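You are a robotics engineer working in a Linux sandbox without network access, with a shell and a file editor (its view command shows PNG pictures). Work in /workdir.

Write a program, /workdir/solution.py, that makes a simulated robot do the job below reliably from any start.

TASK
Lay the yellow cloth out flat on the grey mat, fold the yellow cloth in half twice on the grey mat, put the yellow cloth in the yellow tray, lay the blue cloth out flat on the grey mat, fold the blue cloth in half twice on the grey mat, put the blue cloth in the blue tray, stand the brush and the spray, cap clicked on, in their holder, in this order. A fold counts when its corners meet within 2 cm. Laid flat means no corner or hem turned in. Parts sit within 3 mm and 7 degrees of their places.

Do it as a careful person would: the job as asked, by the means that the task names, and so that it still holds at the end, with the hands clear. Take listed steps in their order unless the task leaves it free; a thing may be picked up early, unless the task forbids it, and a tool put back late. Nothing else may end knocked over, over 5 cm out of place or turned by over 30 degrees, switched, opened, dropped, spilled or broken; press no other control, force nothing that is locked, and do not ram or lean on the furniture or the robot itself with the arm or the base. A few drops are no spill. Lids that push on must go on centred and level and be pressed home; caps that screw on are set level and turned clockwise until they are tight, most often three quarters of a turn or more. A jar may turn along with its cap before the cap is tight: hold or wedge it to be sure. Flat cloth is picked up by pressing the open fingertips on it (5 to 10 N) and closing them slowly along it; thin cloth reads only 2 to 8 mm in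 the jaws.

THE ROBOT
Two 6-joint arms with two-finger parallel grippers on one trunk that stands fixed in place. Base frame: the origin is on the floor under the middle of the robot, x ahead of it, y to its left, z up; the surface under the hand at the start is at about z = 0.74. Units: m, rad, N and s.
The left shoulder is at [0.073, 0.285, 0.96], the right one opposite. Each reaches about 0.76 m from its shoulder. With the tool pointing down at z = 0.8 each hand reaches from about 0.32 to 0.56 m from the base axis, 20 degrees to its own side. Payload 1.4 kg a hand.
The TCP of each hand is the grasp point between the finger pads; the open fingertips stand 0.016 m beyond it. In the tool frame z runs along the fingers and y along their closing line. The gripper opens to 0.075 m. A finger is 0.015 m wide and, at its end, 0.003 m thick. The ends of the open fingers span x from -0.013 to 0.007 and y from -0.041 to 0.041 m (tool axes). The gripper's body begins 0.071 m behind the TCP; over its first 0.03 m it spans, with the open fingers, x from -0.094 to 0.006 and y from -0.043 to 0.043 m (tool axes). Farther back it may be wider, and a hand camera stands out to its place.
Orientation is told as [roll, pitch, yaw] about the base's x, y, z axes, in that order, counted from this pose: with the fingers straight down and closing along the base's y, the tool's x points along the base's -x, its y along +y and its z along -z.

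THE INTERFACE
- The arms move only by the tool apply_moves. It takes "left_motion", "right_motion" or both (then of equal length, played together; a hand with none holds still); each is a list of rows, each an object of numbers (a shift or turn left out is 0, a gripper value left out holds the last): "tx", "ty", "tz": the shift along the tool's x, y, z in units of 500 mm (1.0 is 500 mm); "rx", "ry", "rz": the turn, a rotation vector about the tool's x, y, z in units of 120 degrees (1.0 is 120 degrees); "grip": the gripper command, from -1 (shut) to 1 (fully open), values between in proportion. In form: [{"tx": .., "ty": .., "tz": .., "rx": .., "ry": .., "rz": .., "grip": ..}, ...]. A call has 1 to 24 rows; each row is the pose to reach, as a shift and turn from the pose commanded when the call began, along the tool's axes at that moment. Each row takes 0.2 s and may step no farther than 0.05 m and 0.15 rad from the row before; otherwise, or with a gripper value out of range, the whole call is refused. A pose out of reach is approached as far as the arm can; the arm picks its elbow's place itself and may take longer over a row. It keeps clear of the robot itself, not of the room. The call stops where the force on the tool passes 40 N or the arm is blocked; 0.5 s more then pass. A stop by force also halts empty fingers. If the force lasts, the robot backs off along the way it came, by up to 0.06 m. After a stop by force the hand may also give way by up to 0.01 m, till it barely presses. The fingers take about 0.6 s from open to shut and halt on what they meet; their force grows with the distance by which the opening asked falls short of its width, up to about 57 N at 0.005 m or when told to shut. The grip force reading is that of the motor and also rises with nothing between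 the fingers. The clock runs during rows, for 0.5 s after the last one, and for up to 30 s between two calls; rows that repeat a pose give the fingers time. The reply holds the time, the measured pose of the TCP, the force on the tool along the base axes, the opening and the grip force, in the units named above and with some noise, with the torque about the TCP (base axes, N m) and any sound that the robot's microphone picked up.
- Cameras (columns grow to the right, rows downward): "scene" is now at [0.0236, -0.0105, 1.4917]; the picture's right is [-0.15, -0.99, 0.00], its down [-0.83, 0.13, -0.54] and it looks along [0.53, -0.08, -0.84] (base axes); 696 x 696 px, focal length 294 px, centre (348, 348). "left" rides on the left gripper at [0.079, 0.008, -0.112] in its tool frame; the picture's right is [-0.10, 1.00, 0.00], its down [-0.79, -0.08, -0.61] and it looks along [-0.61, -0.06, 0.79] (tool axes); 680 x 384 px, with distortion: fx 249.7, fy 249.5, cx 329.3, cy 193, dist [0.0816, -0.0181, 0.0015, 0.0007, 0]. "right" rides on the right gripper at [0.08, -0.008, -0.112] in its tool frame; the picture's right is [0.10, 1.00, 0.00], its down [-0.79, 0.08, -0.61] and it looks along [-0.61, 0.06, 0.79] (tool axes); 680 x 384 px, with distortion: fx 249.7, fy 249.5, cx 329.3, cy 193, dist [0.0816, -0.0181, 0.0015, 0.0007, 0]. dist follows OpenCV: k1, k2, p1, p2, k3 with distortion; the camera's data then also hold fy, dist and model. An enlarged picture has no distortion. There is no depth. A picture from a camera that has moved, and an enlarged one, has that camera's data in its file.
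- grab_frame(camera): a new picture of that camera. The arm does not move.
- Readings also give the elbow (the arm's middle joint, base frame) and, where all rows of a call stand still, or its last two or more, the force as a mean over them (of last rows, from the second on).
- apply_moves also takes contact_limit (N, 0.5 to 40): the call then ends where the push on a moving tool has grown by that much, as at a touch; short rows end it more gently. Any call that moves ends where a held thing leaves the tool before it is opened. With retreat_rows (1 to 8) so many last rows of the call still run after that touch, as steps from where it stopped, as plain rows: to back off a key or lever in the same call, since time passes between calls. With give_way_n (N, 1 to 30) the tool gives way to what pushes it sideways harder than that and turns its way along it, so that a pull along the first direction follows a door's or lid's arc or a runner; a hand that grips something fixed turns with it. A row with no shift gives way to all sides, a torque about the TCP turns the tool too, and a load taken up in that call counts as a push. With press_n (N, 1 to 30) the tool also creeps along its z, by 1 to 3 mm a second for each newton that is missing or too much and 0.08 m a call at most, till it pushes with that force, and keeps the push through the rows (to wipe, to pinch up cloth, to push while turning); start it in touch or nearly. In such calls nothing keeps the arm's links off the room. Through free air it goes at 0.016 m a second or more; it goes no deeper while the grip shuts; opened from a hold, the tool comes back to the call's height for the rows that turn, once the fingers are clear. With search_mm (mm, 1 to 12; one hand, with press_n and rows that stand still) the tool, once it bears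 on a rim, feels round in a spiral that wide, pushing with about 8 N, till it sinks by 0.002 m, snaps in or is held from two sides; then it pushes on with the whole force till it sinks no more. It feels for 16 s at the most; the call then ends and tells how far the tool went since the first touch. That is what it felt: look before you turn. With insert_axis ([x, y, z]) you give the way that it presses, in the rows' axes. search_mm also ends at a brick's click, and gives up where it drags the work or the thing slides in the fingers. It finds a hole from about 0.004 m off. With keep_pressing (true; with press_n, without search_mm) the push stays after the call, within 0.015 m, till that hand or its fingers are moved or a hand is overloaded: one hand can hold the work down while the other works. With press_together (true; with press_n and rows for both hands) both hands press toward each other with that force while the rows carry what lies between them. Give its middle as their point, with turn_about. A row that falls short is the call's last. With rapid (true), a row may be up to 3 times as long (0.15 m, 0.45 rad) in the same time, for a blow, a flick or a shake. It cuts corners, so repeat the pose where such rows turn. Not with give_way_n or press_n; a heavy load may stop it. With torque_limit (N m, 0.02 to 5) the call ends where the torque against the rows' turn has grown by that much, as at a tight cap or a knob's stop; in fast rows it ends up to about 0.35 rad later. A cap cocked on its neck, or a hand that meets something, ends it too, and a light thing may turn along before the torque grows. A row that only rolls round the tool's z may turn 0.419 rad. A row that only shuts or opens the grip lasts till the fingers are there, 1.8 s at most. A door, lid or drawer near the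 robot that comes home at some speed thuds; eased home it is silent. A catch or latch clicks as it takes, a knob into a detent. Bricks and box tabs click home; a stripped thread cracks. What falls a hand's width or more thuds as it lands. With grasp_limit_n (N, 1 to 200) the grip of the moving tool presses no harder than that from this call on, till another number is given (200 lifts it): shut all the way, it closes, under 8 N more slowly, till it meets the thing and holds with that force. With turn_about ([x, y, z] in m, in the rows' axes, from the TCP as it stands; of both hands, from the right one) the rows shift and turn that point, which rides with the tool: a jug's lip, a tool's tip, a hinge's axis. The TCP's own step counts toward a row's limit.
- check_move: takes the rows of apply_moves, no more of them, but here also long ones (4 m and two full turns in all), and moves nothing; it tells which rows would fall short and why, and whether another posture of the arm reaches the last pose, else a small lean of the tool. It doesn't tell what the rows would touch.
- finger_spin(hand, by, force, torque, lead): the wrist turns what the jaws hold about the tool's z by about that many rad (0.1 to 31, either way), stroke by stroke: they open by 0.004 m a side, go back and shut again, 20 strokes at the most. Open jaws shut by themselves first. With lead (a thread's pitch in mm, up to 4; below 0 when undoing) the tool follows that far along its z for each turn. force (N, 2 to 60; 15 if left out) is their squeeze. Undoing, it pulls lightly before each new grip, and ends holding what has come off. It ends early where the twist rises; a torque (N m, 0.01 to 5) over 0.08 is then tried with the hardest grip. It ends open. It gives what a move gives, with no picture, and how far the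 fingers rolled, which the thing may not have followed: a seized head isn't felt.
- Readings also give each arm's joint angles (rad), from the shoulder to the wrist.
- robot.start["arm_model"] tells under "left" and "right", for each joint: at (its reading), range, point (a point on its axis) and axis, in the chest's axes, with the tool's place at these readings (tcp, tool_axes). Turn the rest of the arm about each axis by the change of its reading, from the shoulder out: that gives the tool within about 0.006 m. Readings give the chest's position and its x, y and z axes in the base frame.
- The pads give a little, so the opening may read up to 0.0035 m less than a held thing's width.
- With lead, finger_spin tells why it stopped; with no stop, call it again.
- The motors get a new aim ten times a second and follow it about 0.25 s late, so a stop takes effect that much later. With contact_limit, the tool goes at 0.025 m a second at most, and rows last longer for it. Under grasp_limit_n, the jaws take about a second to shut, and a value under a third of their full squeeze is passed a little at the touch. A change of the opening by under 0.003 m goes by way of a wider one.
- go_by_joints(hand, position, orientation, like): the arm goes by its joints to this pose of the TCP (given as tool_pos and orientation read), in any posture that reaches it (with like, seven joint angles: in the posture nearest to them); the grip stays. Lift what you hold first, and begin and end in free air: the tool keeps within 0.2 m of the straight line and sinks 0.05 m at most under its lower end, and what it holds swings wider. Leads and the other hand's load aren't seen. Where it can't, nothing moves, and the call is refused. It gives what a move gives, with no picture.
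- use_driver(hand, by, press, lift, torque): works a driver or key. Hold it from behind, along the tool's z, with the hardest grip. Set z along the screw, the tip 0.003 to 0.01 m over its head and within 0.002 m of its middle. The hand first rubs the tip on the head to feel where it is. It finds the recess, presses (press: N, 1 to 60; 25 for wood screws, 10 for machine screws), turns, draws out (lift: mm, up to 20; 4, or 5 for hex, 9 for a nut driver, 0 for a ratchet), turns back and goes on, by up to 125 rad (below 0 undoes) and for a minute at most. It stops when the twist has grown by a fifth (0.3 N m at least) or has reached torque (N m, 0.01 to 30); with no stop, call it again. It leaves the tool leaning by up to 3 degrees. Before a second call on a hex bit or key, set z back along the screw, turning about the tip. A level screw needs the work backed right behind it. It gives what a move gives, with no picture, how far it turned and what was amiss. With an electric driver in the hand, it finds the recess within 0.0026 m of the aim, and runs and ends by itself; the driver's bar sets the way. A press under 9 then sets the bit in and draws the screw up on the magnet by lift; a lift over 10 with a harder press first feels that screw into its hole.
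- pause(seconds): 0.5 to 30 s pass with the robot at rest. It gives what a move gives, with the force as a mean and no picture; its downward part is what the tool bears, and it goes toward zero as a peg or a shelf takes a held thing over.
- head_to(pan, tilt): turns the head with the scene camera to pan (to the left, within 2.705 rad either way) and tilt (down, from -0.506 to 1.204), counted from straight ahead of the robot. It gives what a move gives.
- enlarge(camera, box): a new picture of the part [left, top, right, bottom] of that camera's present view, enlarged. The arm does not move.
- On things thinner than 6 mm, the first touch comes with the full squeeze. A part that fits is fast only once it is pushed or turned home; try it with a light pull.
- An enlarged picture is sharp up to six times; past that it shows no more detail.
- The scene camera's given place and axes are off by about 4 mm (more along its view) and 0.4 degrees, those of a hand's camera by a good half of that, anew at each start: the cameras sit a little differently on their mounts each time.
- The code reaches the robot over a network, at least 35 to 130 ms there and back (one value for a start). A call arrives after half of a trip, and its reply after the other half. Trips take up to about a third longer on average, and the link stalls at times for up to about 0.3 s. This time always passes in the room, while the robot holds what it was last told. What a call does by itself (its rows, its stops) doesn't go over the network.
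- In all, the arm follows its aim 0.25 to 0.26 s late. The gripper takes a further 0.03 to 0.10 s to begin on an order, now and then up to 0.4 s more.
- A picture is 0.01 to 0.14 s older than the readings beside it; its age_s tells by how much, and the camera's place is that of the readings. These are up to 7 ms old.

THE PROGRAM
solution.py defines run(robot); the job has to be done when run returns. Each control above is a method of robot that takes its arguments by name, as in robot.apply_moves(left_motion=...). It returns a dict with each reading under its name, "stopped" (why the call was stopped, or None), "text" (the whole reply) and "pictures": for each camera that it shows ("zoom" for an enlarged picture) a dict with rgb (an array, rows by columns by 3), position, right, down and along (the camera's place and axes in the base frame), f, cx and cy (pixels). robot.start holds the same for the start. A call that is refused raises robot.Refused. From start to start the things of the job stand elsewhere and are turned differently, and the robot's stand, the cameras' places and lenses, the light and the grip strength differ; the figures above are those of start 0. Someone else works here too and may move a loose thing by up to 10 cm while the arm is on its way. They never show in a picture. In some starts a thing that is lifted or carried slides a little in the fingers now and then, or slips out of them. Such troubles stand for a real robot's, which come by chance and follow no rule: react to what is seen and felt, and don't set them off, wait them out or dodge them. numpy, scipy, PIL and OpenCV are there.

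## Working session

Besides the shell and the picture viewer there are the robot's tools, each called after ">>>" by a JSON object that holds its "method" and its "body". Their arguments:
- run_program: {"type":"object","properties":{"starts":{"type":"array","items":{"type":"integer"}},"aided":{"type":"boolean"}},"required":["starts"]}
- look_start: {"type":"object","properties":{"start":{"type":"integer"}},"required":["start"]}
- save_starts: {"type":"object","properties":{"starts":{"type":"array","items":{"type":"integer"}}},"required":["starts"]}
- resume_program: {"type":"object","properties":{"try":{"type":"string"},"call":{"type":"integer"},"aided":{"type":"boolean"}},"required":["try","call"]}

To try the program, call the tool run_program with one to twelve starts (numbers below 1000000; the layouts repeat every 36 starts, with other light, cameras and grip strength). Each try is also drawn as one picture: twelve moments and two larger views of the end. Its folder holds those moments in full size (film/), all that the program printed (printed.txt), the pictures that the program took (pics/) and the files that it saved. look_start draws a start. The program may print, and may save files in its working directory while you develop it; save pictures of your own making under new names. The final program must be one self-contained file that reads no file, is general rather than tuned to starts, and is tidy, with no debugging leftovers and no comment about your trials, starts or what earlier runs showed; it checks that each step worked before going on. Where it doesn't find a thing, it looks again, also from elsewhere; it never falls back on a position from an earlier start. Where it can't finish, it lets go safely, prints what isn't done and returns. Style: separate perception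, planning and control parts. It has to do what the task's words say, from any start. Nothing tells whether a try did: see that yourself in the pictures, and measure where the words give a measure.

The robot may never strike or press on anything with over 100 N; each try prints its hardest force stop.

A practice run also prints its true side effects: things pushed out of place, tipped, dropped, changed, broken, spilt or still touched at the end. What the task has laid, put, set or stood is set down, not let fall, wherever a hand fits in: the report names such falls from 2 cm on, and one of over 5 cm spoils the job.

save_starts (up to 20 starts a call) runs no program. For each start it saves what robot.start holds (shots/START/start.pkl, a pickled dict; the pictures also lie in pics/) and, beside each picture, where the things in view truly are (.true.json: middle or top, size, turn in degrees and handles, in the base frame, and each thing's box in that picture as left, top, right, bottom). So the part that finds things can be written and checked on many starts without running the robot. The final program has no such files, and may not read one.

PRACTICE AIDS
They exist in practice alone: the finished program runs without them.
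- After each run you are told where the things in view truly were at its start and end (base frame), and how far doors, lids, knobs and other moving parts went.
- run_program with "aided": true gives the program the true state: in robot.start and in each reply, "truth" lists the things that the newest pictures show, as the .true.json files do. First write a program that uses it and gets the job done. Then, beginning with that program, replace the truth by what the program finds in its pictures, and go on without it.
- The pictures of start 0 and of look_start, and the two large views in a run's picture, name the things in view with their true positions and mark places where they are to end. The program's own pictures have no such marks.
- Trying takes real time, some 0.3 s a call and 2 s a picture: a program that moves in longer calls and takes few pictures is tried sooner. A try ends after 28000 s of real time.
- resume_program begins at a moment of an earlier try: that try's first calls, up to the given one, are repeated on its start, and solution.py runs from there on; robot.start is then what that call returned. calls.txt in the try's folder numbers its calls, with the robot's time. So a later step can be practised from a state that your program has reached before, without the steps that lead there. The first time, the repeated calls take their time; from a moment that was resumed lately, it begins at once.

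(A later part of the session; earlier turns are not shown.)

>>> {"method": "resume_program", "body": {"try": "085_start1007", "call": 1}}

```text
start 1007: the program ran to its end; ended at 169 s after 152 calls; force stops 0; side effects: none; picture: runs/094_start1007/film.png
truly, at the start (base frame, m): yellow cloth middle [0.366, 0.385, 0.753]; grey mat top [0.433, 0.11, 0.74], turned -90.0 degrees; yellow tray top [0.573, 0.382, 0.744], turned -90.0 degrees; blue cloth middle [0.369, -0.186, 0.754]; blue tray top [0.573, -0.162, 0.744], turned -90.0 degrees; screen spray middle [0.336, -0.431, 0.786], turned -112.0 degrees; dust brush middle [0.26, -0.215, 0.787], turned 71.0 degrees; spray cap middle [0.258, -0.374, 0.754], turned 170.0 degrees; parcel box right front ear middle [0.297, -0.601, 0.741], turned to -0.0 degrees (shut 90.0, open 0.0); parcel box inner wall middle [0.418, -0.548, 0.741], turned to -0.0 degrees (shut 90.0, open 0.0); parcel box wall top middle [0.418, -0.575, 0.741], turned to -0.0 degrees (shut 90.0, open 0.0); parcel box front wall middle [0.418, -0.603, 0.741], turned to -0.0 degrees (shut 90.0, open 0.0); mended phone middle [0.468, -0.465, 0.748], turned -174.0 degrees; parcel box right side middle [0.297, -0.693, 0.741], turned to 0.0 degrees (shut 90.0, open 0.0); parcel box middle [0.418, -0.693, 0.741], turned -180.0 degrees; parcel box right back ear middle [0.298, -0.784, 0.741], turned to 0.0 degrees (shut 90.0, open 0.0)
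truly, at the end (base frame, m): yellow cloth middle [0.366, 0.385, 0.753]; grey mat top [0.433, 0.11, 0.74], turned -90.0 degrees; yellow tray top [0.573, 0.382, 0.744], turned -90.0 degrees; blue cloth middle [0.37, -0.185, 0.753]; blue tray top [0.573, -0.162, 0.744], turned -90.0 degrees; screen spray middle [0.429, -0.331, 0.79], turned -108.0 degrees; dust brush middle [0.477, -0.331, 0.791], turned 95.0 degrees; spray cap middle [0.429, -0.331, 0.827], turned -142.0 degrees; mended phone middle [0.468, -0.465, 0.748], turned -174.0 degrees
truly, parts that move: parcel box right front ear turns from 90 (shut) to 0 (open) degrees: -0 at the start, -0 to -0 on the way, -0 at the end; parcel box inner wall turns from 90 (shut) to 0 (open) degrees: -0 at the start, -0 to -0 on the way, -0 at the end; parcel box wall top turns from 90 (shut) to 0 (open) degrees: -0 at the start, -0 to -0 on the way, -0 at the end; parcel box front wall turns from 90 (shut) to 0 (open) degrees: -0 at the start, -0 to -0 on the way, -0 at the end; parcel box right side turns from 90 (shut) to 0 (open) degrees: 0 at the start, 0 to 0 on the way, 0 at the end; parcel box right back ear turns from 90 (shut) to 0 (open) degrees: 0 at the start, 0 to 0 on the way, 0 at the end; parcel box left front ear turns from 90 (shut) to 0 (open) degrees: -0 at the start, -0 to -0 on the way, -0 at the end; parcel box left side turns from 90 (shut) to 0 (open) degrees: 0 at the start, 0 to 0 on the way, 0 at the end
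brush ok
cap ok
spray ok
```

```bash
cd /workdir; cp final3.py solution.py; python3 -c "import solution; print(solution.run)"; grep -c "^def run" solution.py; grep -n "DBG\|#DEV\|SAVE(\|truth\|open(\|brush ok" solution.py | head; wc -l solution.py; tail -14 solution.py
```

```text
<function run at 0x7effc5eb59e0>
1
3081 solution.py


def run(robot):
    motion = Motion(robot)
    cameras, room, done = Cameras(motion), None, 0
    try:
        room = Room(motion.arms, set_up(motion, cameras))
        for _ in do_steps(motion, cameras, room):
            print("Done:", STEPS[done])
            done += 1
    except (Failed, robot.Refused) as reason:
        if room:
            Hands(motion, cameras, room).stand_down()
        print(f"Stopped: {reason}.\nNot done:", "; ".join(STEPS[done:]))
```

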